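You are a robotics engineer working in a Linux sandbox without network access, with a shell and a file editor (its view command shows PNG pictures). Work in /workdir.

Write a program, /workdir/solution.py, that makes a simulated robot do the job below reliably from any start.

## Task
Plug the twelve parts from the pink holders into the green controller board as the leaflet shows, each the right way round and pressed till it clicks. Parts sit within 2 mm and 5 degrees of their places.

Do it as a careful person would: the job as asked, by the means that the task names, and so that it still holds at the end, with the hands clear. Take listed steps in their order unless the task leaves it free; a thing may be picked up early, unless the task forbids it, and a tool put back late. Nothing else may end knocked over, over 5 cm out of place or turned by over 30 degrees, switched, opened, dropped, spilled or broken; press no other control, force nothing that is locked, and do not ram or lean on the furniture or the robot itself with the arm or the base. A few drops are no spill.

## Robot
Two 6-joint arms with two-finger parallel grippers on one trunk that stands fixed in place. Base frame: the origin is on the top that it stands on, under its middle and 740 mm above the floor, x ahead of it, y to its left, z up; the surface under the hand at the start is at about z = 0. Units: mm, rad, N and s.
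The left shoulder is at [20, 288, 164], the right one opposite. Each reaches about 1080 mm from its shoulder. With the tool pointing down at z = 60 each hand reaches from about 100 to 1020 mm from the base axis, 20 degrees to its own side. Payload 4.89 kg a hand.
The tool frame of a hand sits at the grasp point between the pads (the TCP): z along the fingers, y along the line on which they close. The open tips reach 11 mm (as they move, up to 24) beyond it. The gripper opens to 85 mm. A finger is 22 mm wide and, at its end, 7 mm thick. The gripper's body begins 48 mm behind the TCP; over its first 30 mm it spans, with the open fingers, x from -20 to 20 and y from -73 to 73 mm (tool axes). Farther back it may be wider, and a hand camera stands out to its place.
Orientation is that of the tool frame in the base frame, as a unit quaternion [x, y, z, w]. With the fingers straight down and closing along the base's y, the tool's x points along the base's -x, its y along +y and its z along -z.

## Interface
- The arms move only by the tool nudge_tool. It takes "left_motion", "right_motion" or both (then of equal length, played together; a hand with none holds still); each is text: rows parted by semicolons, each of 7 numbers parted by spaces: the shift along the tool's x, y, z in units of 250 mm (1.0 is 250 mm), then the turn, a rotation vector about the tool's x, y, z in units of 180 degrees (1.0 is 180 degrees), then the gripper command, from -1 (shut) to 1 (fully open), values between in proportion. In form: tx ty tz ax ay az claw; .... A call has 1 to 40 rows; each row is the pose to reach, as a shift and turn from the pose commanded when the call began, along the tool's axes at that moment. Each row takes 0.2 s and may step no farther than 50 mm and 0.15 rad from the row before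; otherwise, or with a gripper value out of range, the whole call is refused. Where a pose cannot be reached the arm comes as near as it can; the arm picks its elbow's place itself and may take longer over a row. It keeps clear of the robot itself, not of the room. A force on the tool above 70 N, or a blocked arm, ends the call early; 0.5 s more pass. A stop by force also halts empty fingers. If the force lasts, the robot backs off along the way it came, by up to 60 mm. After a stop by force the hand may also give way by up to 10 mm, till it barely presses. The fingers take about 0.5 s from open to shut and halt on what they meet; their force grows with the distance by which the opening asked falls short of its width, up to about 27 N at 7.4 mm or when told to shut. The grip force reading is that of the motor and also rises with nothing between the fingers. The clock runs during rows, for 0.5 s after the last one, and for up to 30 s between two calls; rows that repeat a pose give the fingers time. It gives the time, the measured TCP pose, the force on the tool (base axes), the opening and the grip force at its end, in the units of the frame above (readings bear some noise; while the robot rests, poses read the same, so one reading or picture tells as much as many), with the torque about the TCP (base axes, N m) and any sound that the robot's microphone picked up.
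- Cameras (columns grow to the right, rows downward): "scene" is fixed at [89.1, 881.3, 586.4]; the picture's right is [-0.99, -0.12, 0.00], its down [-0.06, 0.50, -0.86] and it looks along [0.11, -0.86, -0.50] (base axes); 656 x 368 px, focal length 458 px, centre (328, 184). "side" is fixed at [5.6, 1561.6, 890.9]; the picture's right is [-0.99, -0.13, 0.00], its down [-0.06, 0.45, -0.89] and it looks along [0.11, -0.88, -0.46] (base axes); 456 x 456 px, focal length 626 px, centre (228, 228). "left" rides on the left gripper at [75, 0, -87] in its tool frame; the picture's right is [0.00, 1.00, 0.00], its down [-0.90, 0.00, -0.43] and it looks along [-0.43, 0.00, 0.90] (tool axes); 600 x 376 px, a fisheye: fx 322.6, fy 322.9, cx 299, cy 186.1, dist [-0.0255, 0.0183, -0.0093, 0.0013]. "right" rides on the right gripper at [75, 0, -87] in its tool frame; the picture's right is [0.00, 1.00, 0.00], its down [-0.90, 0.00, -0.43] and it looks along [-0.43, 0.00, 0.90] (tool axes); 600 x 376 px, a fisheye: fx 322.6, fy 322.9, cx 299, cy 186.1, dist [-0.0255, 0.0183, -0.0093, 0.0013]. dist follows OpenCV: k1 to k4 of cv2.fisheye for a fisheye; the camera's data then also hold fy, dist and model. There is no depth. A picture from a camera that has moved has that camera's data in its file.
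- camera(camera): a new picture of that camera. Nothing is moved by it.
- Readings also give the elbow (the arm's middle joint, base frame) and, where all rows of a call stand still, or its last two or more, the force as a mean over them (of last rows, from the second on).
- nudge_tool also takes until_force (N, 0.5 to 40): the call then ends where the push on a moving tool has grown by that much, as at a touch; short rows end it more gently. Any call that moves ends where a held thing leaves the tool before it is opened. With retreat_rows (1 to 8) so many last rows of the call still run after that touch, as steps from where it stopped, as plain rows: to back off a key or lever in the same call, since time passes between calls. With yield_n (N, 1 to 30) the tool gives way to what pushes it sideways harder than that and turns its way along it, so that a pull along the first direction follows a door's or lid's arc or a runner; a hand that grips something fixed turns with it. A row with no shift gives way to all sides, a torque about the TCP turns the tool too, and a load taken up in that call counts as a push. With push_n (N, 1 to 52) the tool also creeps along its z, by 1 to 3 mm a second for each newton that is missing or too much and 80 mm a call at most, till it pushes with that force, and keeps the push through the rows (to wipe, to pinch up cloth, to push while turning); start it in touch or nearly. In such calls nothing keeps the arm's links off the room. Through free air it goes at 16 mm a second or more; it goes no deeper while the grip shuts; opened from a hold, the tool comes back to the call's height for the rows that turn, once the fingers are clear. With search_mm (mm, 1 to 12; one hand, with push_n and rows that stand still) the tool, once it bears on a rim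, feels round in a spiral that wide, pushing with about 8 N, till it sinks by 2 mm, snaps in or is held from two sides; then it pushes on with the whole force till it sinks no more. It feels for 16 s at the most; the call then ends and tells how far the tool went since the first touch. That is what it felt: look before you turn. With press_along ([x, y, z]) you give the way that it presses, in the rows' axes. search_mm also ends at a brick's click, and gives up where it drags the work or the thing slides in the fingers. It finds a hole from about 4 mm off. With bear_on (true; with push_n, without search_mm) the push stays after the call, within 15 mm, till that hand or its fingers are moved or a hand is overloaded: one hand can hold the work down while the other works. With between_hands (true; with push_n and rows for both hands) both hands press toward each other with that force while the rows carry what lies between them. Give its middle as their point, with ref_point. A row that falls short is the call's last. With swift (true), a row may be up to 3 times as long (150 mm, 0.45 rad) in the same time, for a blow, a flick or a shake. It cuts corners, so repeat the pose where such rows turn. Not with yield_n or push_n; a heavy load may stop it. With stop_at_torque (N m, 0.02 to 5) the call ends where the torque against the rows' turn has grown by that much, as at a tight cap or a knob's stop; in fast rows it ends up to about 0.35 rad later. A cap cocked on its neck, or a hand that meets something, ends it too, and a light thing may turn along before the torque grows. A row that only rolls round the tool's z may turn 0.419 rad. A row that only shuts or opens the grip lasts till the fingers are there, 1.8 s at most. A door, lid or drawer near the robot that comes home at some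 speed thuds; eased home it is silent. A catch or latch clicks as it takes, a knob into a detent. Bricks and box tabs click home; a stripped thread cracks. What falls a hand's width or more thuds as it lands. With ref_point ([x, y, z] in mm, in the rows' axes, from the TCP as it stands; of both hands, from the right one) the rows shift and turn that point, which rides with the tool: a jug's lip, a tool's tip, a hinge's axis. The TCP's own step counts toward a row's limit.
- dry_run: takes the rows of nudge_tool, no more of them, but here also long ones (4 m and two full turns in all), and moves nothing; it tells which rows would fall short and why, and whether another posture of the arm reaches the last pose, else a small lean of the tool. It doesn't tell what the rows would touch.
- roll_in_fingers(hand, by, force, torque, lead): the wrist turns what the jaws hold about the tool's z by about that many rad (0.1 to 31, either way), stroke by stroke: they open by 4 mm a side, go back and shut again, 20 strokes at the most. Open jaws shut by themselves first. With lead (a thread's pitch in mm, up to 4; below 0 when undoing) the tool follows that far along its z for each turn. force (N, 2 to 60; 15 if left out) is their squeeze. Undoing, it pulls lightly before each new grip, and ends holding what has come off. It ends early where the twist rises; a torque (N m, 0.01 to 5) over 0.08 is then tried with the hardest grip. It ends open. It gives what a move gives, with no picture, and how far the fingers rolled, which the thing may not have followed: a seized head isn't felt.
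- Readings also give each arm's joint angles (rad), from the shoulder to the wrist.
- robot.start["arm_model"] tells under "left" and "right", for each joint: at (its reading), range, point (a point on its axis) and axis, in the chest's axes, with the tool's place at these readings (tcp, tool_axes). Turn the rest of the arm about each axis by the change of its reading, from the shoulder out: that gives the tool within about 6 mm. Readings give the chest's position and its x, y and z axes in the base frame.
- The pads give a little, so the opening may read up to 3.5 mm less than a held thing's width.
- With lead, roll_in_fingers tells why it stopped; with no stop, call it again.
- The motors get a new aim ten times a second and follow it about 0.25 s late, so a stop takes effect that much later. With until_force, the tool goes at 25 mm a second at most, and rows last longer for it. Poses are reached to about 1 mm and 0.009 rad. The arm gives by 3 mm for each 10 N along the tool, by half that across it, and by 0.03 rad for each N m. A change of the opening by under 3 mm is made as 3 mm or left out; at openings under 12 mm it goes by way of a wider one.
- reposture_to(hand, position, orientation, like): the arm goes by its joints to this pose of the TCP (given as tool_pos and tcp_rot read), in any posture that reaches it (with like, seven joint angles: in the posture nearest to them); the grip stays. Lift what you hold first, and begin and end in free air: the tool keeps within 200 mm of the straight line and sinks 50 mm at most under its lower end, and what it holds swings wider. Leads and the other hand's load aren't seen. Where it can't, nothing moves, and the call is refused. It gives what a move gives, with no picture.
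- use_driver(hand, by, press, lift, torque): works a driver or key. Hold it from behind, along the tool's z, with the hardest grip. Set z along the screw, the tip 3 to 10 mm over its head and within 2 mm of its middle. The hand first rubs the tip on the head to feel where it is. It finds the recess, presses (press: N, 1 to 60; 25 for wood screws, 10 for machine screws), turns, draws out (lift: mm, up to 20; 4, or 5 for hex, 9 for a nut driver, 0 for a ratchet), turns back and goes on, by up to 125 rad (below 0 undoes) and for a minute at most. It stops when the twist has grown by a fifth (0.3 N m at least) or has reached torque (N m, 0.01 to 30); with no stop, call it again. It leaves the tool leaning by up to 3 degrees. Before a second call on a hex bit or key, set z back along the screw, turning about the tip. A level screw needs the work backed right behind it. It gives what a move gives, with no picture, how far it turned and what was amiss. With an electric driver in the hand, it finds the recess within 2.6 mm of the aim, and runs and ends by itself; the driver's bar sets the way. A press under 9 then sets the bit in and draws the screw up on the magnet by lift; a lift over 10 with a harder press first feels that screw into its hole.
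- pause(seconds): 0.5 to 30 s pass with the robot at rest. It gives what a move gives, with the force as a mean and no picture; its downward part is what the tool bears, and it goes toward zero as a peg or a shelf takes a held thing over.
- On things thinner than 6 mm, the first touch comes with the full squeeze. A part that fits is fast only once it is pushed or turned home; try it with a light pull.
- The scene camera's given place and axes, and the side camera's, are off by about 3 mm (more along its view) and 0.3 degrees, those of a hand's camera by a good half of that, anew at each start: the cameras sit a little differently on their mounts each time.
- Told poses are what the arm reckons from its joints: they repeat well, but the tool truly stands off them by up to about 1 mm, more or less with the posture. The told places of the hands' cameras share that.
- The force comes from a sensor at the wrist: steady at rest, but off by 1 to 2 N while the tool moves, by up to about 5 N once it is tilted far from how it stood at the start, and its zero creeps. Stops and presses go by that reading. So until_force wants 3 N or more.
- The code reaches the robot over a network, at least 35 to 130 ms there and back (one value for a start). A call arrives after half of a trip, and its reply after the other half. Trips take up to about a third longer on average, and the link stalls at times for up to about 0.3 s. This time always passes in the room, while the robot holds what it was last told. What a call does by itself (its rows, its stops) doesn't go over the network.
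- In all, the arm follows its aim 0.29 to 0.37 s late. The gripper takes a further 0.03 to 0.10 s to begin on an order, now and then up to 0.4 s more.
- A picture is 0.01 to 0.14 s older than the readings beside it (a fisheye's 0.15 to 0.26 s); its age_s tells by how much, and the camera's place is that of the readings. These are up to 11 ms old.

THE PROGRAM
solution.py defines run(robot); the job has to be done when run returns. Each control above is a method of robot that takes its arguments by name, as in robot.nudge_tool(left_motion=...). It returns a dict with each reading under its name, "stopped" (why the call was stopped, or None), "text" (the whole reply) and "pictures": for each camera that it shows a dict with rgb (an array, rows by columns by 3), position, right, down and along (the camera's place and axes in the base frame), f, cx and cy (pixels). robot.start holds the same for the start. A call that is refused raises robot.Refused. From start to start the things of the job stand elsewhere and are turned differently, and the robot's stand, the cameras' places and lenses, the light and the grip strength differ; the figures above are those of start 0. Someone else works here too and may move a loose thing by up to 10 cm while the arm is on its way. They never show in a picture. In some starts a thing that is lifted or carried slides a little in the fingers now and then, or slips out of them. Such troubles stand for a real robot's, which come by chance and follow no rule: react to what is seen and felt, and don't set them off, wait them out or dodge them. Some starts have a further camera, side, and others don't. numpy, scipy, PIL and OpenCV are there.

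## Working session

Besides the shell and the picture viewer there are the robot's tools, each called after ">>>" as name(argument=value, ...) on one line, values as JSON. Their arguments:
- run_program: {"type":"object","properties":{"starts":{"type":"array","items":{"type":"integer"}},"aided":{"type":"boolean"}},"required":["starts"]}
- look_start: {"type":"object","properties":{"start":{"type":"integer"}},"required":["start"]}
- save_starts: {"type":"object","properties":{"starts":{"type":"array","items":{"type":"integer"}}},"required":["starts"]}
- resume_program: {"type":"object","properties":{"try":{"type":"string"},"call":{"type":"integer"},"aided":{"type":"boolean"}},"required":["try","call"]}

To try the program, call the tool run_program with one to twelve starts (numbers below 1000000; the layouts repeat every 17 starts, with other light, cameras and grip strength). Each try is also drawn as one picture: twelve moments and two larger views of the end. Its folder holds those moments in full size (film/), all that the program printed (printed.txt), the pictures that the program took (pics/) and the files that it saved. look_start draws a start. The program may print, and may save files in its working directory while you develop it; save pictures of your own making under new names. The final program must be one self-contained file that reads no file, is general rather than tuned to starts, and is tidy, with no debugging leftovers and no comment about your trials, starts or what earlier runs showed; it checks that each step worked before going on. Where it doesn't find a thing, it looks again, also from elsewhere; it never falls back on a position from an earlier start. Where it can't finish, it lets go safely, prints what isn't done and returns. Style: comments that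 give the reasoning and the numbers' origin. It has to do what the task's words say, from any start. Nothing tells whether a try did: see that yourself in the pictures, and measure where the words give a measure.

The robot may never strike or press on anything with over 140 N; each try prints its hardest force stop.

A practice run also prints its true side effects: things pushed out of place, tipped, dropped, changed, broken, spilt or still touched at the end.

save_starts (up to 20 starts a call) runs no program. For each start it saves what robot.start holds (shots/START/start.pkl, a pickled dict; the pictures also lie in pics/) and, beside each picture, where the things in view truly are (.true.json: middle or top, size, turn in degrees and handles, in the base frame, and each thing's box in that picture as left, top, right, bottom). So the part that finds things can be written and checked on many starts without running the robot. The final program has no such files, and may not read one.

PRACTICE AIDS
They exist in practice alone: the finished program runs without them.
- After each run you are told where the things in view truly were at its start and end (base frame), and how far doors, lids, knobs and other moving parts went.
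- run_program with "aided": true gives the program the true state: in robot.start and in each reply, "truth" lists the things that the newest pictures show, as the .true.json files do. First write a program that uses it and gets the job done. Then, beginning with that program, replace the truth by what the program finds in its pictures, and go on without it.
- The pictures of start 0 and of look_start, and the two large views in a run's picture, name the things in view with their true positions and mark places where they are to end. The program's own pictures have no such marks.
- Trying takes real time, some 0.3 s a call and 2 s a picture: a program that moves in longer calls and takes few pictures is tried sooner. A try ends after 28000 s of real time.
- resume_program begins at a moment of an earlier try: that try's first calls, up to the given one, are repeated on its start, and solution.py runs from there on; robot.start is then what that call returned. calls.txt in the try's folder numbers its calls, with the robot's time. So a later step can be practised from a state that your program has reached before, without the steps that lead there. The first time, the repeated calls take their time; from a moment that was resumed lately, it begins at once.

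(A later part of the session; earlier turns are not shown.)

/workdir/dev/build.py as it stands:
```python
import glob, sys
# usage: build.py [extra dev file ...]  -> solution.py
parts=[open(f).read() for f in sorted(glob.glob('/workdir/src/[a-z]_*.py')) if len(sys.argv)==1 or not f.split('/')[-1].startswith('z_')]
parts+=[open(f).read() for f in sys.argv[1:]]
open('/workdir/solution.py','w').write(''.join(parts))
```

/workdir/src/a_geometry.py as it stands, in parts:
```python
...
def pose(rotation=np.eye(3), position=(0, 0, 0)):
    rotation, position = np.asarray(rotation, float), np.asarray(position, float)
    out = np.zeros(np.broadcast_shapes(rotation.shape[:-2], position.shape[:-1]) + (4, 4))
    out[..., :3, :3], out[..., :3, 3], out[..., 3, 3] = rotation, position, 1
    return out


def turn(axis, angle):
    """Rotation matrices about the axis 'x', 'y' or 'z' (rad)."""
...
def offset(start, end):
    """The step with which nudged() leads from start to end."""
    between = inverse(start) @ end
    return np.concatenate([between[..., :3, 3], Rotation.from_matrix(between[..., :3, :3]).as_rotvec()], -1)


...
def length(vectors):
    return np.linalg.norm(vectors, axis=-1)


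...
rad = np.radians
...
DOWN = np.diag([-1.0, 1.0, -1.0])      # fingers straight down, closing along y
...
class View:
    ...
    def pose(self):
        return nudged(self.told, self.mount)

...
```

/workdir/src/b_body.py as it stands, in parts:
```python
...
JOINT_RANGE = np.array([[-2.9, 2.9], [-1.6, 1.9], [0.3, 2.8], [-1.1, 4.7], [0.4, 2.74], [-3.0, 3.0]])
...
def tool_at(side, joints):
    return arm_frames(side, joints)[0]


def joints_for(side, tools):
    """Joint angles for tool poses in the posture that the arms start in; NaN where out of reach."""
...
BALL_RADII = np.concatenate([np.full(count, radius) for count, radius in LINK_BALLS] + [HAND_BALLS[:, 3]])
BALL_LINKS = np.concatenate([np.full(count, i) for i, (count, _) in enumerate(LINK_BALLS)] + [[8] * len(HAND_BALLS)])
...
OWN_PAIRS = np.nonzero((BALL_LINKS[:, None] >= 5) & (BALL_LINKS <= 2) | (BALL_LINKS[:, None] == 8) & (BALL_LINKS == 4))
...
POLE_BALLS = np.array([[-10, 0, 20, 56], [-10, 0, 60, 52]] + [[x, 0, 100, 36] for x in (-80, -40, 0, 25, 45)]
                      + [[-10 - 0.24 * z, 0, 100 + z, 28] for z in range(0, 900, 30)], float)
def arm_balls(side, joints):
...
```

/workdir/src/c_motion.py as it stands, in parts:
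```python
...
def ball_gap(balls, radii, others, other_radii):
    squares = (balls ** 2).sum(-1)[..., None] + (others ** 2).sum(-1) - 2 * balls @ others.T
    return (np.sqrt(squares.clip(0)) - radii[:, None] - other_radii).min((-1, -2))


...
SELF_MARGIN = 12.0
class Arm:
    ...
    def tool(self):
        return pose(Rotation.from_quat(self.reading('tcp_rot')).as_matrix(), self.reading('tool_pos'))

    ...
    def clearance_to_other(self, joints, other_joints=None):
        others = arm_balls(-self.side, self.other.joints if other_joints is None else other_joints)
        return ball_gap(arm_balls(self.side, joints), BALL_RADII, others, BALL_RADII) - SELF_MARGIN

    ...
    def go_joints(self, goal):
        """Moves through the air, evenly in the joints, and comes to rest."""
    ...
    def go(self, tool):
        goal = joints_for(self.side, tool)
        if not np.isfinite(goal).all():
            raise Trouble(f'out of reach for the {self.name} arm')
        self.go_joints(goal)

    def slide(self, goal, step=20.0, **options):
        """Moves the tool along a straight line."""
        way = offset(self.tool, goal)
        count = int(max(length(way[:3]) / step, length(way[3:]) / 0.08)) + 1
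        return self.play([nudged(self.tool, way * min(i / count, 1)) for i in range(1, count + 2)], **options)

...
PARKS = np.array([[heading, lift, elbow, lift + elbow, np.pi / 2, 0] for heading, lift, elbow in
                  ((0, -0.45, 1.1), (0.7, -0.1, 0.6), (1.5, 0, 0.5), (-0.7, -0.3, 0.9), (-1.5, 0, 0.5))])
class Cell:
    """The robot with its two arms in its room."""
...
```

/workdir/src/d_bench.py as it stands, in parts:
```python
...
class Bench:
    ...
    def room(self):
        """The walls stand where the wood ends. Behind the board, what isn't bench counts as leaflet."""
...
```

>>> run_program(starts=[18,19,24,26,31,33], aided=true)

```text
start 18: the program ran to its end; ended at 206 s after 125 calls; force stops 0; side effects: none; picture: runs/015_start18/film.png
truly, at the start (base frame, mm): radio card middle [260.0, 50.0, 12.0], turned 179.0 degrees; processor module middle [501.0, 150.0, 8.0], turned 115.0 degrees; display module middle [261.0, -235.0, 13.0], turned 151.0 degrees; buzzer middle [145.0, -76.0, 12.0], turned 77.0 degrees; motor driver middle [365.0, 65.0, 12.0], turned 108.0 degrees; tilt sensor middle [111.0, -45.0, 8.0], turned -112.0 degrees; speed knob middle [388.0, -265.0, 9.0], turned 108.0 degrees; motor driver middle [165.0, -144.0, 12.0], turned 129.0 degrees; terminal block middle [145.0, 217.0, 11.0], turned -119.0 degrees; fuse middle [181.0, 311.0, 13.0], turned 46.0 degrees; relay middle [201.0, -394.0, 14.0], turned 179.0 degrees; terminal block middle [299.0, -512.0, 11.0], turned 84.0 degrees; controller leaflet middle [543.0, -160.0, 133.0], turned -96.0 degrees; module holder middle [295.0, -340.0, 8.0], turned -90.0 degrees; roller middle [378.0, 380.0, 22.0], turned 0.0 degrees; roller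 middle [332.0, 380.0, 22.0], turned 0.0 degrees
truly, at the end (base frame, mm): radio card middle [260.0, 50.0, 12.0], turned 179.0 degrees; processor module middle [501.0, 150.0, 8.0], turned 115.0 degrees; display module middle [261.0, -235.0, 13.0], turned 151.0 degrees; buzzer middle [145.0, -76.0, 12.0], turned 77.0 degrees; motor driver middle [365.0, 65.0, 12.0], turned 108.0 degrees; tilt sensor middle [111.0, -45.0, 8.0], turned -112.0 degrees; speed knob middle [388.0, -265.0, 9.0], turned 108.0 degrees; motor driver middle [165.0, -144.0, 12.0], turned 129.0 degrees; terminal block middle [145.0, 217.0, 11.0], turned -119.0 degrees; fuse middle [181.0, 311.0, 13.0], turned 46.0 degrees; relay middle [201.0, -394.0, 14.0], turned 179.0 degrees; terminal block middle [299.0, -512.0, 11.0], turned 84.0 degrees; roller middle [240.0, 380.0, 22.0], turned 0.0 degrees; module holder middle [295.0, 160.0, 8.0], turned -90.0 degrees; roller middle [286.0, 380.0, 22.0], turned 0.0 degrees; roller middle [240.0, 440.0, 22.0], turned 0.0 degrees
"]
part relay 201 -394 right [ 231. -331.   45.] [-0.54 -0.78  2.78  1.78  1.44 -2.65] the right hand stopped 40 mm short (None) ["right hand out of reach, approached as far as the arm can: row 4 (row 4: the arm would meet the robot's body; short by 2.0 mm and 0.07 rad)"]
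part relay 201 -394 right [ 264. -362.   57.] [-0.74 -0.81  2.77  1.79  1.38 -2.33] the right hand stopped 52 mm short (None) ["right hand out of reach, approached as far as the arm can: row 1 (row 1: the arm would meet the robot's body; short by 8.0 mm and 0.122 rad)"]
part relay 201 -394 right [ 240. -333.   57.] [-0.52 -0.74  2.74  1.78  1.44 -2.63] the right hand stopped 35 mm short (None) ["right hand out of reach, approached as far as the arm can: row 1 (row 1: the arm would meet the robot's body; short by 4.0 mm and 0.122 rad)"]
part relay 201 -394 no view
part relay 201 -394 right [ 231. -331.   45.] [-0.54 -0.78  2.78  1.78  1.44 -2.65] the right hand stopped 41 mm short (None) ["right hand out of reach, approached as far as the arm can: row 1 (row 1: the arm would meet the robot's body; short by 6.0 mm and 0.122 rad)"]
part relay 201 -394 right [ 264. -362.   57.] [-0.74 -0.81  2.77  1.79  1.38 -2.33] the right hand stopped 52 mm short (None) ["right hand out of reach, approached as far as the arm can: row 1 (row 1: the arm would meet the robot's body; short by 8.0 mm and 0.122 rad)"]
part relay 201 -394 right [ 240. -333.   57.] [-0.52 -0.74  2.74  1.78  1.44 -2.63] the right hand stopped 35 mm short (None) ["right hand out of reach, approached as far as the arm can: row 1 (row 1: the arm would meet the robot's body; short by 5.0 mm and 0.122 rad)"]
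part relay 201 -394 no view
part terminal 145 217 right [173. 255.  33.] [1.19 0.75 1.31 1.8  1.53 0.14] the right hand stopped 48 mm short (None) ['right hand out of reach, approached as far as the arm can: row 10 (row 10: the arm would meet the other arm; short by 6.0 mm and 0.0 rad)']
part fuse 181 311 left [185. 247.  53.] [ 0.27 -0.7   2.79  2.09  1.57 -1.31] the left hand stopped 8 mm short (None) ["left hand out of reach, approached as far as the arm can: row 16 (row 16: the arm would meet the robot's body; short by 8.0 mm and 0.157 rad)"]
part fuse 181 311 left [175. 239.  68.] [-0.06 -0.51  2.65  1.66  1.35 -2.73] the left hand stopped 12 mm short (None) ["left hand out of reach, approached as far as the arm can: row 3 (row 3: the arm would meet the robot's body; short by 2.0 mm and 0.105 rad)"]
12 parts
real 277 sim 206.3

start 19: the program ran to its end; ended at 192 s after 122 calls; force stops 0; side effects: none; picture: runs/015_start19/film.png
truly, at the start (base frame, mm): radio card middle [328.0, -335.0, 10.0], turned -91.0 degrees; processor module middle [105.0, -196.0, 8.0], turned 177.0 degrees; display module middle [176.0, -867.0, 10.0], turned 88.0 degrees; buzzer middle [97.0, -783.0, 12.0], turned -173.0 degrees; motor driver middle [177.0, -282.0, 12.0], turned 1.0 degrees; tilt sensor middle [57.0, -272.0, 8.0], turned 92.0 degrees; speed knob middle [190.0, -615.0, 9.0], turned -111.0 degrees; motor driver middle [388.0, -857.0, 12.0], turned 80.0 degrees; terminal block middle [173.0, -495.0, 11.0], turned 61.0 degrees; fuse middle [490.0, -327.0, 13.0], turned -68.0 degrees; relay middle [250.0, -713.0, 24.0], turned 131.0 degrees; terminal block middle [339.0, -635.0, 12.0], turned -100.0 degrees; omni wheel leaflet middle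 [604.0, 220.0, 133.0], turned -90.0 degrees; module holder middle [295.0, -740.0, 8.0], turned -90.0 degrees; roller middle [378.0, -20.0, 22.0], turned 0.0 degrees; roller middle [378.0, 40.0, 22.0], turned 0.0 degrees
truly, at the end (base frame, mm): radio card middle [328.0, -335.0, 10.0], turned -91.0 degrees; processor module middle [105.0, -196.0, 8.0], turned 177.0 degrees; display module middle [176.0, -867.0, 10.0], turned 88.0 degrees; buzzer middle [97.0, -783.0, 12.0], turned -173.0 degrees; motor driver middle [177.0, -282.0, 12.0], turned 1.0 degrees; tilt sensor middle [57.0, -272.0, 8.0], turned 92.0 degrees; speed knob middle [190.0, -615.0, 9.0], turned -111.0 degrees; motor driver middle [388.0, -857.0, 12.0], turned 80.0 degrees; terminal block middle [173.0, -495.0, 11.0], turned 61.0 degrees; fuse middle [490.0, -327.0, 13.0], turned -68.0 degrees; relay middle [250.0, -713.0, 24.0], turned 131.0 degrees; terminal block middle [339.0, -635.0, 12.0], turned -100.0 degrees; module holder middle [295.0, -240.0, 8.0], turned -90.0 degrees; roller middle [240.0, -20.0, 22.0], turned 0.0 degrees; roller middle [286.0, -20.0, 22.0], turned 0.0 degrees; roller middle [332.0, -20.0, 22.0], turned 0.0 degrees
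 21. -251.   45.] [ 1.35 -0.62  2.8   2.1   1.82 -1.25] the right hand stopped 48 mm short (None) ["right hand out of reach, approached as far as the arm can: row 2 (row 2: the arm would meet the robot's body; short by 20.0 mm and 0.105 rad)"]
part tilt 57 -272 right [  85. -234.   30.] [ 0.77 -0.45  2.74  2.04  1.64 -0.27] the right hand stopped 40 mm short (None) ["right hand out of reach, approached as far as the arm can: row 1 (row 1: the arm would meet the robot's body; short by 22.0 mm and 0.0 rad)"]
part tilt 57 -272 no view
part tilt 57 -272 right [  48. -190.   60.] [ 0.64 -0.81  2.78  1.86  1.33 -1.99] the right hand stopped 34 mm short (None) ["right hand out of reach, approached as far as the arm can: row 1 (row 1: the arm would meet the robot's body; short by 10.0 mm and 0.105 rad)"]
part tilt 57 -272 right [  82. -199.   64.] [ 1.11 -0.59  2.79  2.32  1.8   1.1 ] the right hand stopped 8 mm short (None) ["right hand out of reach, approached as far as the arm can: row 9 (row 9: the arm would meet the robot's body; short by 7.0 mm and 0.0 rad)"]
part tilt 57 -272 right [ 115. -238.   46.] [ 1.2  -0.35  2.79  2.35  2.09  1.75] the right hand stopped 55 mm short (None) ["right hand out of reach, approached as far as the arm can: row 1 (row 1: the arm would meet the robot's body; short by 10.0 mm and 0.087 rad)"]
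part tilt 57 -272 right [  70. -290.   56.] [ 1.19 -0.51  2.73  1.87  1.97  2.31] the right hand stopped 12 mm short (None) ["right hand out of reach, approached as far as the arm can: row 8 (row 8: the arm would meet the robot's body; short by 11.0 mm and 0.14 rad)"]
part tilt 57 -272 no view
part cpu 105 -196 right [ 149. -218.   32.] [ 0.23 -0.58  2.79  2.02  1.39  0.73] the right hand stopped 103 mm short (None) ["right hand out of reach, approached as far as the arm can: row 1 (row 1: the arm would meet the robot's body; short by 25.0 mm and 0.0 rad)"]
part cpu 105 -196 right [ 174. -195.   48.] [ 0.54 -0.44  2.73  2.29  1.57  0.54] the right hand stopped 134 mm short (None) ["right hand out of reach, approached as far as the arm can: row 1 (row 1: the arm would meet the robot's body; short by 25.0 mm and 0.0 rad)"]
part cpu 105 -196 right [ 156. -195.   32.] [ 0.45 -0.32  2.68  2.13  1.46  0.44] the right hand stopped 123 mm short (None) ["right hand out of reach, approached as far as the arm can: row 1 (row 1: the arm would meet the robot's body; short by 30.0 mm and 0.0 rad)"]
part cpu 105 -196 no view
12 parts
real 254 sim 192.1

start 24: the program ran to its end; ended at 186 s after 117 calls; force stops 0; side effects: none; picture: runs/015_start24/film.png
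truly, at the start (base frame, mm): radio card middle [240.0, 298.0, 10.0], turned -130.0 degrees; processor module middle [188.0, -101.0, 8.0], turned -7.0 degrees; display module middle [349.0, -241.0, 13.0], turned 177.0 degrees; buzzer middle [197.0, -240.0, 12.0], turned -112.0 degrees; motor driver middle [152.0, 216.0, 12.0], turned -163.0 degrees; tilt sensor middle [401.0, 66.0, 8.0], turned 58.0 degrees; speed knob middle [436.0, -61.0, 9.0], turned -54.0 degrees; motor driver middle [425.0, -268.0, 12.0], turned -71.0 degrees; terminal block middle [171.0, 291.0, 11.0], turned -161.0 degrees; fuse middle [401.0, 136.0, 13.0], turned -75.0 degrees; relay middle [397.0, -425.0, 9.0], turned -121.0 degrees; terminal block middle [305.0, -480.0, 11.0], turned -26.0 degrees; controller leaflet middle [581.0, -22.0, 133.0], turned -87.0 degrees; omni wheel leaflet middle [604.0, 620.0, 133.0], turned -90.0 degrees; roller middle [378.0, 380.0, 22.0], turned 0.0 degrees; roller middle [378.0, 440.0, 22.0], turned 0.0 degrees
truly, at the end (base frame, mm): radio card middle [240.0, 298.0, 10.0], turned -130.0 degrees; processor module middle [188.0, -101.0, 8.0], turned -7.0 degrees; display module middle [349.0, -241.0, 13.0], turned 177.0 degrees; buzzer middle [197.0, -240.0, 12.0], turned -112.0 degrees; motor driver middle [152.0, 216.0, 12.0], turned -163.0 degrees; tilt sensor middle [401.0, 66.0, 8.0], turned 58.0 degrees; speed knob middle [436.0, -61.0, 9.0], turned -54.0 degrees; motor driver middle [425.0, -268.0, 12.0], turned -71.0 degrees; terminal block middle [171.0, 291.0, 11.0], turned -161.0 degrees; fuse middle [401.0, 136.0, 13.0], turned -75.0 degrees; relay middle [397.0, -425.0, 9.0], turned -121.0 degrees; terminal block middle [305.0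, -480.0, 11.0], turned -26.0 degrees; roller middle [332.0, 380.0, 22.0], turned 0.0 degrees; roller middle [286.0, 380.0, 22.0], turned 0.0 degrees; roller middle [378.0, 380.0, 22.0], turned 0.0 degrees; roller middle [240.0, 380.0, 22.0], turned 0.0 degrees
part terminal 305 -480 right [ 367. -446.   42.] [-0.54 -0.23  2.79  2.82  1.57 -0.01] the right hand stopped 6 mm short (None) ["right hand out of reach, approached as far as the arm can: row 8 (row 8: the arm would meet the robot's body; short by 6.0 mm and 0.0 rad)"]
part terminal 305 -480 right [ 343. -537.   42.] [-1.06 -0.33  2.78  2.59  1.34 -1.04] the right hand stopped 93 mm short (None) ["right hand out of reach, approached as far as the arm can: row 1 (row 1: the arm would meet the robot's body; short by 15.0 mm and 0.087 rad)"]
part motor 152 216 right [210. 254.  43.] [ 1.12  0.57  1.75  2.56  1.46 -0.44] the right hand stopped 30 mm short (None) ['right hand out of reach, approached as far as the arm can: row 6 (row 6: the arm would meet the other arm; short by 2.0 mm and 0.07 rad)']
part motor 152 216 right [115. 270.  52.] [1.35 0.59 1.87 2.96 1.72 0.26] the right hand stopped 4 mm short (None) ['right hand out of reach, approached as far as the arm can: row 3 (row 3: the arm would meet the other arm; short by 5.0 mm and 0.0 rad)']
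part motor 152 216 right [156. 281.  52.] [ 1.07  0.64  1.61  2.26  1.05 -1.55] the right hand stopped 39 mm short (None) ['right hand out of reach, approached as far as the arm can: row 1 (row 1: the arm would meet the other arm; short by 31.0 mm and 0.0 rad)']
part motor 152 216 right [119. 278.  43.] [1.32 0.61 1.7  2.55 1.64 0.26] the right hand stopped 13 mm short (None) ['right hand out of reach, approached as far as the arm can: row 1 (row 1: the arm would meet the other arm; short by 31.0 mm and 0.0 rad)']
part motor 152 216 no view
part terminal 171 291 right [207. 344.  64.] [1.21 0.8  1.17 1.97 1.57 0.16] the right hand stopped 117 mm short (None) ['right hand out of reach, approached as far as the arm can: row 1 (row 1: the arm would meet the other arm; short by 36.0 mm and 0.0 rad)']
part terminal 171 291 right [195. 323.  44.] [1.21 0.77 1.28 2.06 1.57 0.17] the right hand stopped 94 mm short (None) ['right hand out of reach, approached as far as the arm can: row 1 (row 1: the arm would meet the other arm; short by 31.0 mm and 0.0 rad)']
part terminal 171 291 right [215. 266.  48.] [1.06 0.64 1.54 2.19 1.31 1.59] the right hand stopped 97 mm short (None) ['right hand out of reach, approached as far as the arm can: row 1 (row 1: the arm would meet the other arm; short by 31.0 mm and 0.0 rad)']
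part terminal 171 291 no view
12 parts
real 249 sim 186.2

start 26: the program ran to its end; ended at 192 s after 113 calls; force stops 0; side effects: none; picture: runs/015_start26/film.png
truly, at the start (base frame, mm): radio card middle [301.0, 103.0, 13.0], turned -161.0 degrees; processor module middle [463.0, 267.0, 8.0], turned -107.0 degrees; display module middle [266.0, -457.0, 10.0], turned 79.0 degrees; buzzer middle [143.0, -130.0, 10.0], turned -96.0 degrees; motor driver middle [131.0, 18.0, 12.0], turned -107.0 degrees; tilt sensor middle [210.0, 102.0, 8.0], turned 91.0 degrees; speed knob middle [330.0, -187.0, 9.0], turned -170.0 degrees; motor driver middle [358.0, -251.0, 12.0], turned -36.0 degrees; terminal block middle [355.0, 129.0, 11.0], turned 87.0 degrees; fuse middle [63.0, 195.0, 13.0], turned 64.0 degrees; relay middle [71.0, -302.0, 14.0], turned 138.0 degrees; terminal block middle [115.0, -71.0, 11.0], turned 79.0 degrees; controller leaflet middle [523.0, -6.0, 133.0], turned -100.0 degrees; module holder middle [245.0, 210.0, 8.0], turned -90.0 degrees; roller middle [328.0, 430.0, 22.0], turned 0.0 degrees
truly, at the end (base frame, mm): radio card middle [301.0, 103.0, 13.0], turned -161.0 degrees; processor module middle [463.0, 267.0, 8.0], turned -107.0 degrees; display module middle [266.0, -457.0, 10.0], turned 79.0 degrees; buzzer middle [143.0, -130.0, 10.0], turned -96.0 degrees; motor driver middle [131.0, 18.0, 12.0], turned -107.0 degrees; tilt sensor middle [210.0, 102.0, 8.0], turned 91.0 degrees; speed knob middle [330.0, -187.0, 9.0], turned -170.0 degrees; motor driver middle [358.0, -251.0, 12.0], turned -36.0 degrees; terminal block middle [355.0, 129.0, 11.0], turned 87.0 degrees; fuse middle [63.0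, 195.0, 13.0], turned 64.0 degrees; relay middle [71.0, -302.0, 14.0], turned 138.0 degrees; terminal block middle [115.0, -71.0, 11.0], turned 79.0 degrees; roller middle [328.0, 430.0, 22.0], turned 0.0 degrees; module holder middle [245.0, 210.0, 8.0], turned -90.0 degrees; roller middle [282.0, 430.0, 22.0], turned 0.0 degrees; roller middle [328.0, 490.0, 22.0], turned 0.0 degrees
part display 266 -457 right [ 328. -488.   41.] [-1.04 -0.47  2.79  2.33  1.31 -1.56] the right hand stopped 3 mm short (None) ["right hand out of reach, approached as far as the arm can: row 9 (row 9: the arm would meet the robot's body; short by 3.0 mm and 0.105 rad)"]
12 parts
real 259 sim 191.7

start 31: the program ran to its end; ended at 197 s after 117 calls; force stops 0; side effects: none; picture: runs/015_start31/film.png
truly, at the start (base frame, mm): radio card middle [214.0, -68.0, 10.0], turned 0.0 degrees; processor module middle [74.0, 231.0, 8.0], turned 164.0 degrees; display module middle [123.0, -131.0, 10.0], turned 27.0 degrees; buzzer middle [195.0, -284.0, 10.0], turned -117.0 degrees; motor driver middle [335.0, -233.0, 15.0], turned 146.0 degrees; tilt sensor middle [417.0, 72.0, 8.0], turned 37.0 degrees; speed knob middle [241.0, -374.0, 19.0], turned 13.0 degrees; motor driver middle [231.0, -484.0, 12.0], turned 121.0 degrees; terminal block middle [436.0, -17.0, 11.0], turned 174.0 degrees; fuse middle [389.0, 237.0, 13.0], turned -125.0 degrees; relay middle [392.0, -322.0, 14.0], turned -78.0 degrees; terminal block middle [163.0, 48.0, 11.0], turned -1.0 degrees; controller leaflet middle [570.0, -167.0, 133.0], turned -89.0 degrees; module holder middle [295.0, -340.0, 8.0], turned -90.0 degrees
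truly, at the end (base frame, mm): radio card middle [214.0, -68.0, 10.0], turned 0.0 degrees; processor module middle [74.0, 231.0, 8.0], turned 164.0 degrees; display module middle [123.0, -131.0, 10.0], turned 27.0 degrees; buzzer middle [195.0, -284.0, 10.0], turned -117.0 degrees; motor driver middle [335.0, -233.0, 15.0], turned 146.0 degrees; tilt sensor middle [417.0, 72.0, 8.0], turned 37.0 degrees; speed knob middle [241.0, -374.0, 19.0], turned 13.0 degrees; motor driver middle [231.0, -484.0, 12.0], turned 121.0 degrees; terminal block middle [436.0, -17.0, 11.0], turned 174.0 degrees; fuse middle [389.0, 237.0, 13.0], turned -125.0 degrees; relay middle [392.0, -322.0, 14.0], turned -78.0 degrees; terminal block middle [163.0, 48.0, 11.0], turned -1.0 degrees; roller middle [378.0, 380.0, 22.0], turned 0.0 degrees; roller middle [332.0, 380.0, 22.0], turned 0.0 degrees; roller middle [378.0, 440.0, 22.0], turned 0.0 degrees; roller middle [286.0, 380.0, 22.0], turned 0.0 degrees
part motor 231 -484 right [ 297. -513.   54.] [-0.72 -0.42  2.79  2.55  1.77  0.83] the right hand stopped 4 mm short (None) ["right hand out of reach, approached as far as the arm can: row 9 (row 9: the arm would meet the robot's body; short by 4.0 mm and 0.122 rad)"]
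part knob 241 -374 right [ 238. -307.   59.] [-0.12 -0.74  2.78  2.04  1.57 -1.69] the right hand stopped 211 mm short (None) ["right hand out of reach, approached as far as the arm can: row 1 (row 1: the arm would meet the robot's body; short by 15.0 mm and 0.07 rad)"]
part buzzer 195 -284 right [ 140. -252.   65.] [ 0.32 -0.97  2.79  1.82  1.57 -2.3 ] the right hand stopped 14 mm short (None) ["right hand out of reach, approached as far as the arm can: row 7 (row 7: the arm would meet the robot's body; short by 15.0 mm and 0.035 rad)"]
part buzzer 195 -284 right [ 164. -229.   65.] [ 0.41 -0.71  2.76  2.05  1.57 -1.68] the right hand stopped 24 mm short (None) ["right hand out of reach, approached as far as the arm can: row 1 (row 1: the arm would meet the robot's body; short by 5.0 mm and 0.122 rad)"]
part cpu 74 231 left [116. 170.  38.] [ 1.03 -0.3   2.79  2.63  1.8   1.02] the left hand stopped 9 mm short (None) ["left hand out of reach, approached as far as the arm can: row 10 (row 10: the arm would meet the robot's body; short by 9.0 mm and 0.0 rad)"]
12 parts
real 267 sim 196.6

start 33: the program ran to its end; ended at 176 s after 112 calls; force stops 0; side effects: none; picture: runs/015_start33/film.png
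truly, at the start (base frame, mm): radio card middle [413.0, -63.0, 10.0], turned 69.0 degrees; processor module middle [319.0, 106.0, 12.0], turned 178.0 degrees; display module middle [180.0, -3.0, 10.0], turned -12.0 degrees; buzzer middle [439.0, -277.0, 12.0], turned 109.0 degrees; motor driver middle [169.0, 307.0, 12.0], turned -92.0 degrees; tilt sensor middle [413.0, 220.0, 8.0], turned 23.0 degrees; speed knob middle [427.0, -121.0, 11.0], turned -93.0 degrees; motor driver middle [279.0, -352.0, 22.0], turned -91.0 degrees; terminal block middle [250.0, 131.0, 21.0], turned 32.0 degrees; fuse middle [265.0, 345.0, 13.0], turned 147.0 degrees; relay middle [167.0, -129.0, 14.0], turned 40.0 degrees; terminal block middle [140.0, -190.0, 11.0], turned 94.0 degrees; controller leaflet middle [563.0, -5.0, 133.0], turned -94.0 degrees; module holder middle [285.0, -331.0, 8.0], turned -86.0 degrees; module holder middle [302.0, 205.0, 8.0], turned -94.0 degrees
truly, at the end (base frame, mm): radio card middle [413.0, -63.0, 10.0], turned 69.0 degrees; processor module middle [319.0, 106.0, 12.0], turned 178.0 degrees; display module middle [180.0, -3.0, 10.0], turned -12.0 degrees; buzzer middle [439.0, -277.0, 12.0], turned 109.0 degrees; motor driver middle [169.0, 307.0, 12.0], turned -92.0 degrees; tilt sensor middle [413.0, 220.0, 8.0], turned 23.0 degrees; speed knob middle [427.0, -121.0, 11.0], turned -93.0 degrees; motor driver middle [279.0, -352.0, 22.0], turned -91.0 degrees; terminal block middle [250.0, 131.0, 21.0], turned 32.0 degrees; fuse middle [265.0, 345.0, 13.0], turned 147.0 degrees; relay middle [167.0, -129.0, 14.0], turned 40.0 degrees; roller middle [286.0, 430.0, 22.0], turned 0.0 degrees; roller middle [332.0, 430.0, 22.0], turned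 0.0 degrees; roller middle [240.0, 430.0, 22.0], turned 0.0 degrees; roller middle [378.0, 430.0, 22.0], turned 0.0 degrees; roller middle [286.0, 490.0, 22.0], turned 0.0 degrees
part motor 169 307 right [238. 305.  50.] [1.15 0.75 1.31 2.06 1.57 1.15] the right hand stopped 26 mm short (None) ['right hand out of reach, approached as far as the arm can: row 13 (row 13: the arm would meet the other arm; short by 26.0 mm and 0.0 rad)']
part motor 169 307 right [229. 273.  65.] [1.14 0.66 1.43 2.09 1.57 1.67] the right hand stopped 34 mm short (None) ['right hand out of reach, approached as far as the arm can: row 1 (row 1: the arm would meet the other arm; short by 8.0 mm and 0.122 rad)']
part motor 169 307 right [205. 249.  65.] [1.16 0.6  1.53 2.13 1.57 2.21] the right hand stopped 64 mm short (None) ['right hand out of reach, approached as far as the arm can: row 1 (row 1: the arm would meet the other arm; short by 8.0 mm and 0.14 rad)']
part motor 169 307 no view
part motor 169 307 right [235. 273.  42.] [1.19 0.65 1.61 2.46 1.73 0.65] the right hand stopped 46 mm short (None) ['right hand out of reach, approached as far as the arm can: row 1 (row 1: the arm would meet the other arm; short by 10.0 mm and 0.122 rad)']
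12 parts
real 237 sim 175.6
```

```bash
cd /workdir; cat > dev/r_dry.py <<'EOF'


import pickle, time, re
def run(robot):
    cell=Cell(robot); cell.room.back_wall=690; cell.room.right_wall=min(cell.room.right_wall,-590)
    L,R=cell.arms; seed=int(abs(L.tool[0,3])*10); rng=np.random.default_rng(seed); out=[]; t0=time.time()
    for arm in cell.arms:
        T=arm.tool; T[2,3]=max(T[2,3],350); arm.slide(T,40)
    R.go_joints(PARKS[0])
    def raw(q):
        balls=arm_balls(-1,q); a,b=OWN_PAIRS
        own=(length(balls[:,a]-balls[:,b])-BALL_RADII[a]-BALL_RADII[b]).min(-1)
        return np.stack([own,ball_gap(balls,BALL_RADII,POLE_BALLS[:,:3],POLE_BALLS[:,3]),R.clearance_to_other(q)+SELF_MARGIN])
    for pi,park in enumerate(PARKS):
        R.go_joints(PARKS[0]); L.go_joints(park); R.go(pose(turn('z',rad(0))@DOWN,(400,-150,360)))
        q0=R.joints; n=0
        while n<45:
            kind=n%3 if pi<2 else 2*(n%3>0)
            r=rng.uniform(80,330); a=rng.uniform(-2,2)
            p=[np.array([60+r*np.cos(a),-420+r*np.sin(a)]),np.array([rng.uniform(0,150),rng.uniform(-150,150)]),np.array([60+r*np.cos(a),420+r*np.sin(a)])][kind]
            T=pose(turn('z',rng.uniform(-np.pi,np.pi))@turn('y',rng.normal(0,.45))@turn('x',rng.normal(0,.1))@DOWN,(*p,rng.uniform(25,110) if rng.random()<.75 else rng.uniform(100,500)))
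            q1=joints_for(-1,T)
            if not (np.isfinite(q1).all() and (q1>JOINT_RANGE[:,0]).all() and (q1<JOINT_RANGE[:,1]+(0,0,.06,0,0,0)).all()): continue
            Q=np.linspace(q0,q1,400); c=raw(Q); m=c.min(0)
            if m.min()>15 or c[:,np.argmax(m<15)].argmin()!=kind: continue
            W=tool_at(-1,Q); W=W[:,:3,3]-242*W[:,:3,2]
            if length(W[:,:2]-(60,-420)).min()<160: continue
            i0=np.argmax(m<(60 if kind else 35)); i1=np.argmax(m<-12) if m.min()<-12 else 399
            if i0<10: continue
            idx=np.r_[np.linspace(0,i0,11)[1:-1],np.linspace(i0,i1,31)].astype(int)
            steps=offset(R.tool,tool_at(-1,Q[idx]))/(250,250,250,np.pi,np.pi,np.pi)
            try: rep=robot.dry_run(right_motion='; '.join(' '.join(f'{v:.6f}' for v in (*s,1)) for s in steps))
            except robot.Refused as e: continue
            out.append((Q[idx],L.joints,kind,rep['text'])); n+=1
        pickle.dump(out,open('dry.pkl','wb'))
        if time.time()-t0>420: break
    print(len(out),time.time()-t0)
EOF
python dev/build.py dev/r_dry.py
```

```text
(no output)
```

>>> run_program(starts=[2,19,36], aided=true)

```text
start 2: the program ran to its end; ended at 90 s after 243 calls; force stops 0; side effects: none; picture: runs/016_start2/film.png
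truly, at the start (base frame, mm): radio card middle [328.0, -335.0, 10.0], turned -91.0 degrees; processor module middle [105.0, -196.0, 8.0], turned 177.0 degrees; display module middle [176.0, -867.0, 10.0], turned 88.0 degrees; buzzer middle [97.0, -783.0, 12.0], turned -173.0 degrees; motor driver middle [177.0, -282.0, 12.0], turned 1.0 degrees; tilt sensor middle [57.0, -272.0, 8.0], turned 92.0 degrees; speed knob middle [190.0, -615.0, 9.0], turned -111.0 degrees; motor driver middle [388.0, -857.0, 12.0], turned 80.0 degrees; terminal block middle [173.0, -495.0, 11.0], turned 61.0 degrees; fuse middle [490.0, -327.0, 13.0], turned -68.0 degrees; relay middle [250.0, -713.0, 24.0], turned 131.0 degrees; terminal block middle [339.0, -635.0, 12.0], turned -100.0 degrees; roller middle [378.0, -20.0, 22.0], turned 0.0 degrees; roller middle [332.0, -20.0, 22.0], turned 0.0 degrees; roller middle [378.0, 40.0, 22.0], turned 0.0 degrees; module holder middle [295.0, -740.0, 8.0], turned -90.0 degrees
truly, at the end (base frame, mm): radio card middle [328.0, -335.0, 10.0], turned -91.0 degrees; processor module middle [105.0, -196.0, 8.0], turned 177.0 degrees; display module middle [176.0, -867.0, 10.0], turned 88.0 degrees; buzzer middle [97.0, -783.0, 12.0], turned -173.0 degrees; motor driver middle [177.0, -282.0, 12.0], turned 1.0 degrees; tilt sensor middle [57.0, -272.0, 8.0], turned 92.0 degrees; speed knob middle [190.0, -615.0, 9.0], turned -111.0 degrees; motor driver middle [388.0, -857.0, 12.0], turned 80.0 degrees; terminal block middle [173.0, -495.0, 11.0], turned 61.0 degrees; fuse middle [490.0, -327.0, 13.0], turned -68.0 degrees; relay middle [250.0, -713.0, 24.0], turned 131.0 degrees; terminal block middle [339.0, -635.0, 12.0], turned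 -100.0 degrees; roller middle [378.0, -20.0, 22.0], turned 0.0 degrees; roller middle [332.0, -20.0, 22.0], turned 0.0 degrees; roller middle [286.0, -20.0, 22.0], turned 0.0 degrees; module holder middle [295.0, -240.0, 8.0], turned -90.0 degrees
225 218.37562608718872

start 19: the program ran to its end; ended at 83 s after 243 calls; force stops 0; side effects: none; picture: runs/016_start19/film.png
truly, at the start (base frame, mm): radio card middle [328.0, -335.0, 10.0], turned -91.0 degrees; processor module middle [105.0, -196.0, 8.0], turned 177.0 degrees; display module middle [176.0, -867.0, 10.0], turned 88.0 degrees; buzzer middle [97.0, -783.0, 12.0], turned -173.0 degrees; motor driver middle [177.0, -282.0, 12.0], turned 1.0 degrees; tilt sensor middle [57.0, -272.0, 8.0], turned 92.0 degrees; speed knob middle [190.0, -615.0, 9.0], turned -111.0 degrees; motor driver middle [388.0, -857.0, 12.0], turned 80.0 degrees; terminal block middle [173.0, -495.0, 11.0], turned 61.0 degrees; fuse middle [490.0, -327.0, 13.0], turned -68.0 degrees; relay middle [250.0, -713.0, 24.0], turned 131.0 degrees; terminal block middle [339.0, -635.0, 12.0], turned -100.0 degrees; omni wheel leaflet middle [604.0, 220.0, 133.0], turned -90.0 degrees; module holder middle [295.0, -740.0, 8.0], turned -90.0 degrees; roller middle [378.0, -20.0, 22.0], turned 0.0 degrees; roller middle [378.0, 40.0, 22.0], turned 0.0 degrees
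truly, at the end (base frame, mm): radio card middle [328.0, -335.0, 10.0], turned -91.0 degrees; processor module middle [105.0, -196.0, 8.0], turned 177.0 degrees; display module middle [176.0, -867.0, 10.0], turned 88.0 degrees; buzzer middle [97.0, -783.0, 12.0], turned -173.0 degrees; motor driver middle [177.0, -282.0, 12.0], turned 1.0 degrees; tilt sensor middle [57.0, -272.0, 8.0], turned 92.0 degrees; speed knob middle [190.0, -615.0, 9.0], turned -111.0 degrees; motor driver middle [388.0, -857.0, 12.0], turned 80.0 degrees; terminal block middle [173.0, -495.0, 11.0], turned 61.0 degrees; fuse middle [490.0, -327.0, 13.0], turned -68.0 degrees; relay middle [250.0, -713.0, 24.0], turned 131.0 degrees; terminal block middle [339.0, -635.0, 12.0], turned -100.0 degrees; roller middle [378.0, -20.0, 22.0], turned 0.0 degrees; roller middle [332.0, -20.0, 22.0], turned 0.0 degrees; module holder middle [295.0, -240.0, 8.0], turned -90.0 degrees; roller middle [286.0, -20.0, 22.0], turned 0.0 degrees
225 208.77477645874023

start 36: the program ran to its end; ended at 94 s after 243 calls; force stops 0; side effects: none; picture: runs/016_start36/film.png
truly, at the start (base frame, mm): radio card middle [328.0, -335.0, 10.0], turned -91.0 degrees; processor module middle [105.0, -196.0, 8.0], turned 177.0 degrees; display module middle [176.0, -867.0, 10.0], turned 88.0 degrees; buzzer middle [97.0, -783.0, 12.0], turned -173.0 degrees; motor driver middle [177.0, -282.0, 12.0], turned 1.0 degrees; tilt sensor middle [57.0, -272.0, 8.0], turned 92.0 degrees; speed knob middle [190.0, -615.0, 9.0], turned -111.0 degrees; motor driver middle [388.0, -857.0, 12.0], turned 80.0 degrees; terminal block middle [173.0, -495.0, 11.0], turned 61.0 degrees; fuse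 middle [490.0, -327.0, 13.0], turned -68.0 degrees; relay middle [250.0, -713.0, 24.0], turned 131.0 degrees; terminal block middle [339.0, -635.0, 12.0], turned -100.0 degrees; roller middle [378.0, -20.0, 22.0], turned 0.0 degrees; roller middle [332.0, -20.0, 22.0], turned 0.0 degrees; roller middle [378.0, 40.0, 22.0], turned 0.0 degrees; roller middle [286.0, -20.0, 22.0], turned 0.0 degrees
truly, at the end (base frame, mm): radio card middle [328.0, -335.0, 10.0], turned -91.0 degrees; processor module middle [105.0, -196.0, 8.0], turned 177.0 degrees; display module middle [176.0, -867.0, 10.0], turned 88.0 degrees; buzzer middle [97.0, -783.0, 12.0], turned -173.0 degrees; motor driver middle [177.0, -282.0, 12.0], turned 1.0 degrees; tilt sensor middle [57.0, -272.0, 8.0], turned 92.0 degrees; speed knob middle [190.0, -615.0, 9.0], turned -111.0 degrees; motor driver middle [388.0, -857.0, 12.0], turned 80.0 degrees; terminal block middle [173.0, -495.0, 11.0], turned 61.0 degrees; fuse middle [490.0, -327.0, 13.0], turned -68.0 degrees; relay middle [250.0, -713.0, 24.0], turned 131.0 degrees; terminal block middle [339.0, -635.0, 12.0], turned -100.0 degrees; roller middle [378.0, -20.0, 22.0], turned 0.0 degrees; roller middle [332.0, -20.0, 22.0], turned 0.0 degrees; roller middle [286.0, -20.0, 22.0], turned 0.0 degrees; module holder middle [295.0, -240.0, 8.0], turned -90.0 degrees
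225 219.87773442268372
```

```bash
cd /workdir; cat > dev/t5.py <<'EOF'
exec(open('/workdir/dev/lib.py').read())
D=sum([pickle.load(open(f,'rb')) for f in glob.glob('runs/016_*/dry.pkl')],[])
for d in D[:3]: print(d[3][:420])
rec=[]
for Q,qo,kind,text in D:
    m=re.search(r'row (\d+): ([^;]*)',text)
    k=int(m.group(1))-1 if m else None
    rec.append((Q,qo,kind,k,m.group(2) if m else 'ok'))
import collections; print(collections.Counter((r[2],r[4]) for r in rec))
pickle.dump(rec,open('v/dry.pkl','wb'))
EOF
python dev/t5.py
```

```text
right hand would fall short: row 14, 15, 16, 17, 18, 19, 20, 21, 22, 23, 24, 25, 26, 27, 28, 29, 30, 31, 32, 33, 34, 35, 36, 37, 38, 39, 40 (row 14: the arm would meet the robot's body; short by 3.0 mm and 0.017 rad; no clear posture reaches the last pose from here)
right hand would fall short: row 9, 10, 11, 12, 13, 14, 15, 16, 17, 18, 19, 20, 21, 22, 23, 24, 25, 26, 27, 28, 29, 30, 31, 32, 33, 34, 35, 36, 37, 38, 39, 40 (row 9: joint 6 at its end (1 is at the shoulder); short by 8.0 mm and 1.03 rad; another posture of the arm reaches the last pose)
right hand would fall short: row 23, 24, 25, 26, 27, 28, 29, 30, 31, 32, 33, 34, 35, 36, 37, 38, 39, 40 (row 23: the arm would meet the other arm; short by 5.0 mm and 0.017 rad; no clear posture reaches the last pose from here)
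Counter({(2, 'the arm would meet the other arm'): 294, (0, "the arm would meet the robot's body"): 206, (1, 'ok'): 51, (2, 'joint 6 at its end (1 is at the shoulder)'): 29, (1, "the arm would meet the robot's body"): 22, (2, "the arm would meet the robot's body"): 20, (1, 'joint 6 at its end (1 is at the shoulder)'): 17, (2, 'ok'): 15, (0, 'joint 6 at its end (1 is at the shoulder)'): 15, (0, 'ok'): 4, (2, 'joint 3 at its end (1 is at the shoulder)'): 2})
```

```bash
cd /workdir; cat > dev/t6.py <<'EOF'
exec(open('/workdir/dev/lib.py').read())
rec=pickle.load(open('v/dry.pkl','rb'))
names=['col','sh','up','elb','fore','w1','w2','w3','body','link','fing','cam','box']
G=BALL_LINKS.copy(); G[-11:]=[8,8,8,9,9,10,10,10,11,11,12]
def pair(A,B,GB,RB):
    d=length(A[:,None]-B[None])-BALL_RADII[:,None]-RB[None]
    return np.array([[d[np.ix_(G==i,GB==j)].min() for j in range(GB.max()+1)] for i in range(13)])
def feats(q,qo):
    A=arm_balls(-1,q); own=pair(A,A,G,BALL_RADII)
    mask=np.zeros((13,13),bool); mask[5:,:3]=True; mask[8:,4]=True; own[~mask]=999
    return np.c_[own,pair(A,arm_balls(1,qo),G,BALL_RADII),pair(A,POLE_BALLS[:,:3],np.r_[0,0,[1]*5,[2]*30],POLE_BALLS[:,3])]
cols=['own '+n for n in names]+['oth '+n for n in names]+['foot','bracket','pole']
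OKF=[];BAD=[]
for Q,qo,kind,k,why in rec:
    if 'joint' in why: continue
    if k is None: OKF.append(feats(Q[-1],qo)); continue
    if k>1: OKF.append(feats(Q[k-1],qo))
    BAD.append((feats(Q[k-1] if k else Q[0],qo),why,k,Q[k]))
OKF=np.array(OKF); M=OKF.min(0)
import collections; out=collections.defaultdict(list)
for f,why,k,q in BAD:
    g=f.copy()
    if 'other' in why: g[:,:13]=999; g[:,26:]=999
    else: g[:,13:26]=999
    i,j=np.unravel_index(g.argmin(),g.shape); out[(cols[j],names[i])].append(g[i,j] if k>10 else np.nan)
for k,v in sorted(out.items()): print(k,len(v),np.isnan(v).sum(),np.nanpercentile(v,(0,10,50,90,100)).round())
print(np.sort([q[2] for f,why,k,q in BAD if 'body' in why and q[2]>2.6]).round(2))
EOF
python dev/t6.py 2>&1 | grep -v Warn
```

```text
  return _nanquantile_unchecked(
('bracket', 'body') 1 0 [-6. -6. -6. -6. -6.]
('bracket', 'fing') 2 0 [-10. -10.  -9.  -9.  -9.]
('bracket', 'link') 1 0 [-4. -4. -4. -4. -4.]
('bracket', 'w2') 2 0 [87. 87. 87. 87. 87.]
('oth col', 'box') 11 0 [-9. -5.  0.  5. 10.]
('oth col', 'cam') 25 0 [-9. -6. -0. 11. 14.]
('oth col', 'fing') 6 0 [ 9. 15. 21. 23. 24.]
('oth col', 'link') 34 0 [-6.  4. 10. 17. 44.]
('oth col', 'w2') 1 0 [6. 6. 6. 6. 6.]
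('oth col', 'w3') 3 0 [1. 2. 3. 6. 7.]
('oth elb', 'cam') 3 0 [29. 32. 43. 43. 43.]
('oth elb', 'w2') 1 0 [41. 41. 41. 41. 41.]
('oth elb', 'w3') 2 0 [33. 34. 36. 38. 39.]
('oth fing', 'w2') 3 0 [-3. -1.  3. 16. 19.]
('oth fing', 'w3') 2 0 [ 1.  3. 14. 25. 28.]
('oth link', 'w2') 1 0 [9. 9. 9. 9. 9.]
('oth link', 'w3') 1 0 [14. 14. 14. 14. 14.]
('oth sh', 'body') 1 0 [-5. -5. -5. -5. -5.]
('oth sh', 'box') 12 0 [-7. -0.  9. 13. 23.]
('oth sh', 'cam') 23 0 [-3.  4. 13. 22. 31.]
('oth sh', 'fing') 30 0 [-2.  5. 21. 33. 39.]
('oth sh', 'link') 41 0 [-0.  2. 16. 30. 36.]
('oth sh', 'w2') 3 0 [24. 24. 26. 34. 36.]
('oth up', 'box') 10 0 [-0.  5. 18. 32. 39.]
('oth up', 'cam') 29 0 [-10.  -7.   5.  24.  31.]
('oth up', 'fing') 1 0 [9. 9. 9. 9. 9.]
('oth up', 'link') 21 0 [ 6. 17. 32. 38. 38.]
('oth up', 'w2') 7 0 [-0.  1. 12. 23. 26.]
('oth up', 'w3') 23 0 [-6. -4.  6. 43. 46.]
('own col', 'cam') 3 2 [21. 21. 21. 21. 21.]
('own col', 'fing') 4 0 [29. 29. 29. 30. 30.]
('own col', 'w1') 38 0 [23. 25. 26. 28. 29.]
('own fore', 'body') 2 2 [nan nan nan nan nan]
('own fore', 'cam') 2 0 [18. 18. 19. 19. 19.]
('own sh', 'box') 3 0 [17. 17. 20. 21. 21.]
('own sh', 'cam') 49 0 [ 6.  9. 15. 20. 31.]
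('own sh', 'fing') 64 32 [ 5. 13. 27. 33. 34.]
('own sh', 'link') 35 9 [ 5.  9. 24. 32. 33.]
('pole', 'box') 2 0 [-6. -5. -2.  2.  3.]
('pole', 'cam') 6 0 [-6. -6. -5. -4. -4.]
('pole', 'elb') 23 2 [ 21.  27.  55.  88. 106.]
('pole', 'link') 1 0 [14. 14. 14. 14. 14.]
('pole', 'w2') 8 0 [-6. -5. -2. 33. 89.]
('pole', 'w3') 2 0 [-4. -4. -2. -0.  0.]
[2.6  2.6  2.6  2.6  2.6  2.6  2.61 2.61 2.61 2.61 2.61 2.62 2.62 2.62 2.63 2.63 2.63 2.63 2.63 2.64 2.64 2.64 2.64 2.64 2.65 2.65 2.65 2.65 2.65 2.65 2.65 2.66 2.66 2.66 2.66 2.66 2.67 2.68 2.68
 2.68 2.69 2.69 2.69 2.7  2.7  2.71 2.71 2.72 2.72 2.74 2.74 2.74 2.74 2.74 2.75 2.75 2.75 2.75 2.75 2.76 2.76 2.77 2.77 2.77 2.78 2.78 2.78 2.78 2.78 2.78 2.78 2.78 2.78 2.78 2.78 2.78 2.78 2.78
 2.78 2.78 2.78 2.78 2.78 2.78 2.78 2.78 2.78 2.78 2.78 2.78 2.78 2.78 2.78 2.78 2.78 2.79 2.79 2.79 2.79 2.79 2.79 2.8 ]
```

```bash
cd /workdir; cat > dev/t6.py <<'EOF'
exec(open('/workdir/dev/lib.py').read())
from scipy.optimize import least_squares
rec=pickle.load(open('v/dry.pkl','rb'))
S=[]
for Q,qo,kind,k,why in rec:
    if 'joint' in why: continue
    if k is None: S.append((Q[-1],qo,0)); continue
    if k<=10: S.append((Q[k],qo,3)); continue
    if Q[k][2]>2.765 and 'body' in why: S.append((Q[k-2],qo,0)); continue
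    S.append((Q[k-1],qo,1 if 'body' in why else 2))
q=np.array([s[0] for s in S]); qo=np.array([s[1] for s in S]); kind=np.array([s[2] for s in S])
A=arm_balls(-1,q); B=arm_balls(1,qo); a,b=OWN_PAIRS
keep=BALL_LINKS[a]>5; a,b=a[keep],b[keep]
Down=length(A[:,a]-A[:,b]); Doth=length(A[:,:,None]-B[:,None]); Dp=length(A[:,:,None]-POLE_BALLS[:,:3])
n=len(BALL_RADII)
def ev(x):
    R=BALL_RADII+x[:n]; RP=POLE_BALLS[:,3]+np.r_[x[n:n+7],np.full(30,x[n+7])]
    own=(Down-R[a]-R[b]).min(1); pole=(Dp-R[:,None]-RP).min((1,2)); oth=(Doth-R[:,None]-R).min((1,2))
    return np.minimum(own,pole),oth
def res(x):
    body,oth=ev(x); m=np.minimum(body,oth)
    r=np.where(kind==1,body,np.where(kind==2,oth,m)); r=np.where(kind==0,np.minimum(m,0),np.where(kind==3,np.maximum(m,0),r))
    d=np.diff(x[:n])*(np.diff(BALL_LINKS)==0)*(BALL_LINKS[1:]<8)
    return np.r_[np.where(r>0,3*r,r),0.25*x,0.5*d,3*(x[n-8]-x[n-7]),3*(x[n-6]-x[n-5])]
x=least_squares(res,np.full(n+8,5.),loss='soft_l1',f_scale=10,max_nfev=25).x
for i in range(9): print(i,x[:n][BALL_LINKS==i].round())
print(x[n:].round())
body,oth=ev(x)
print(np.percentile(body[kind==1],(0,5,25,50,75,95,98,100)),np.percentile(oth[kind==2],(0,5,25,50,75,95,98,100)))
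for i in np.nonzero((kind==1)&(body>12))[0]: print(q[i],body[i],oth[i],tool_at(-1,q[i])[:3,3])
EOF
time python dev/t6.py 2>&1 | grep -v Warn
```

```text
0 [21. 26. 10. 13. 11.]
1 [19. 16. 28.  4.]
2 [36. 19.  4.  5.  7. -2. -2. -1. -0.]
3 [14. 20. 32. 62.]
4 [ 1.  1.  1.  2.  2.  3.  5.  8. 14. 23.]
5 [1. 1. 1. 1. 1.]
6 [ 0. -7. -2. -5.]
7 [-5. -5. -9.]
8 [ -6.   0.   1.   3.   6.  14.  14. -20.  -5.   1.  -8.]
[  1.  -3.   1.   1.  -3. -10. -26.   8.]
[-47.41 -27.98 -10.9   -6.3    0.04  10.91  24.45  36.77] [-28.14 -16.9   -8.78  -4.67  -0.25   4.13   6.6   24.3 ]
[ 1.06  0.82  1.79  3.53  0.84 -0.41] 31.310669104697375 8.668631783712271 [148.93 346.14  87.35]
[ 1.12  0.7   1.78  2.98  0.91 -0.64] 24.46843938955086 1.6591410379409979 [108.38 325.76  56.64]
[1.34 0.57 1.66 2.55 1.66 0.19] 24.338968561308654 5.149215394537919 [111.07 294.87  82.81]
[ 1.09  0.97  1.06  2.34  0.91 -0.94] 15.6356883029027 13.499885453812283 [203.26 468.42  80.82]
[1.07 0.69 1.42 1.79 0.88 1.01] 36.77416757937933 15.335178384337183 [115.66 282.92  81.54]
[ 1.26  0.56  1.62  2.36  1.25 -1.34] 29.18470426882049 -5.244441737871 [ 71.   296.32  87.32]
[1.31 0.61 1.57 2.42 1.76 0.46] 14.039116333737631 3.002002696504775 [159.57 297.26  83.08]
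[ 1.19  0.65  1.61  2.49  1.17 -0.93] 18.07410657902377 -3.186169243848056 [111.16 323.8   60.89]
real	0m10.819s
user	0m11.792s
sys	0m0.231s
```

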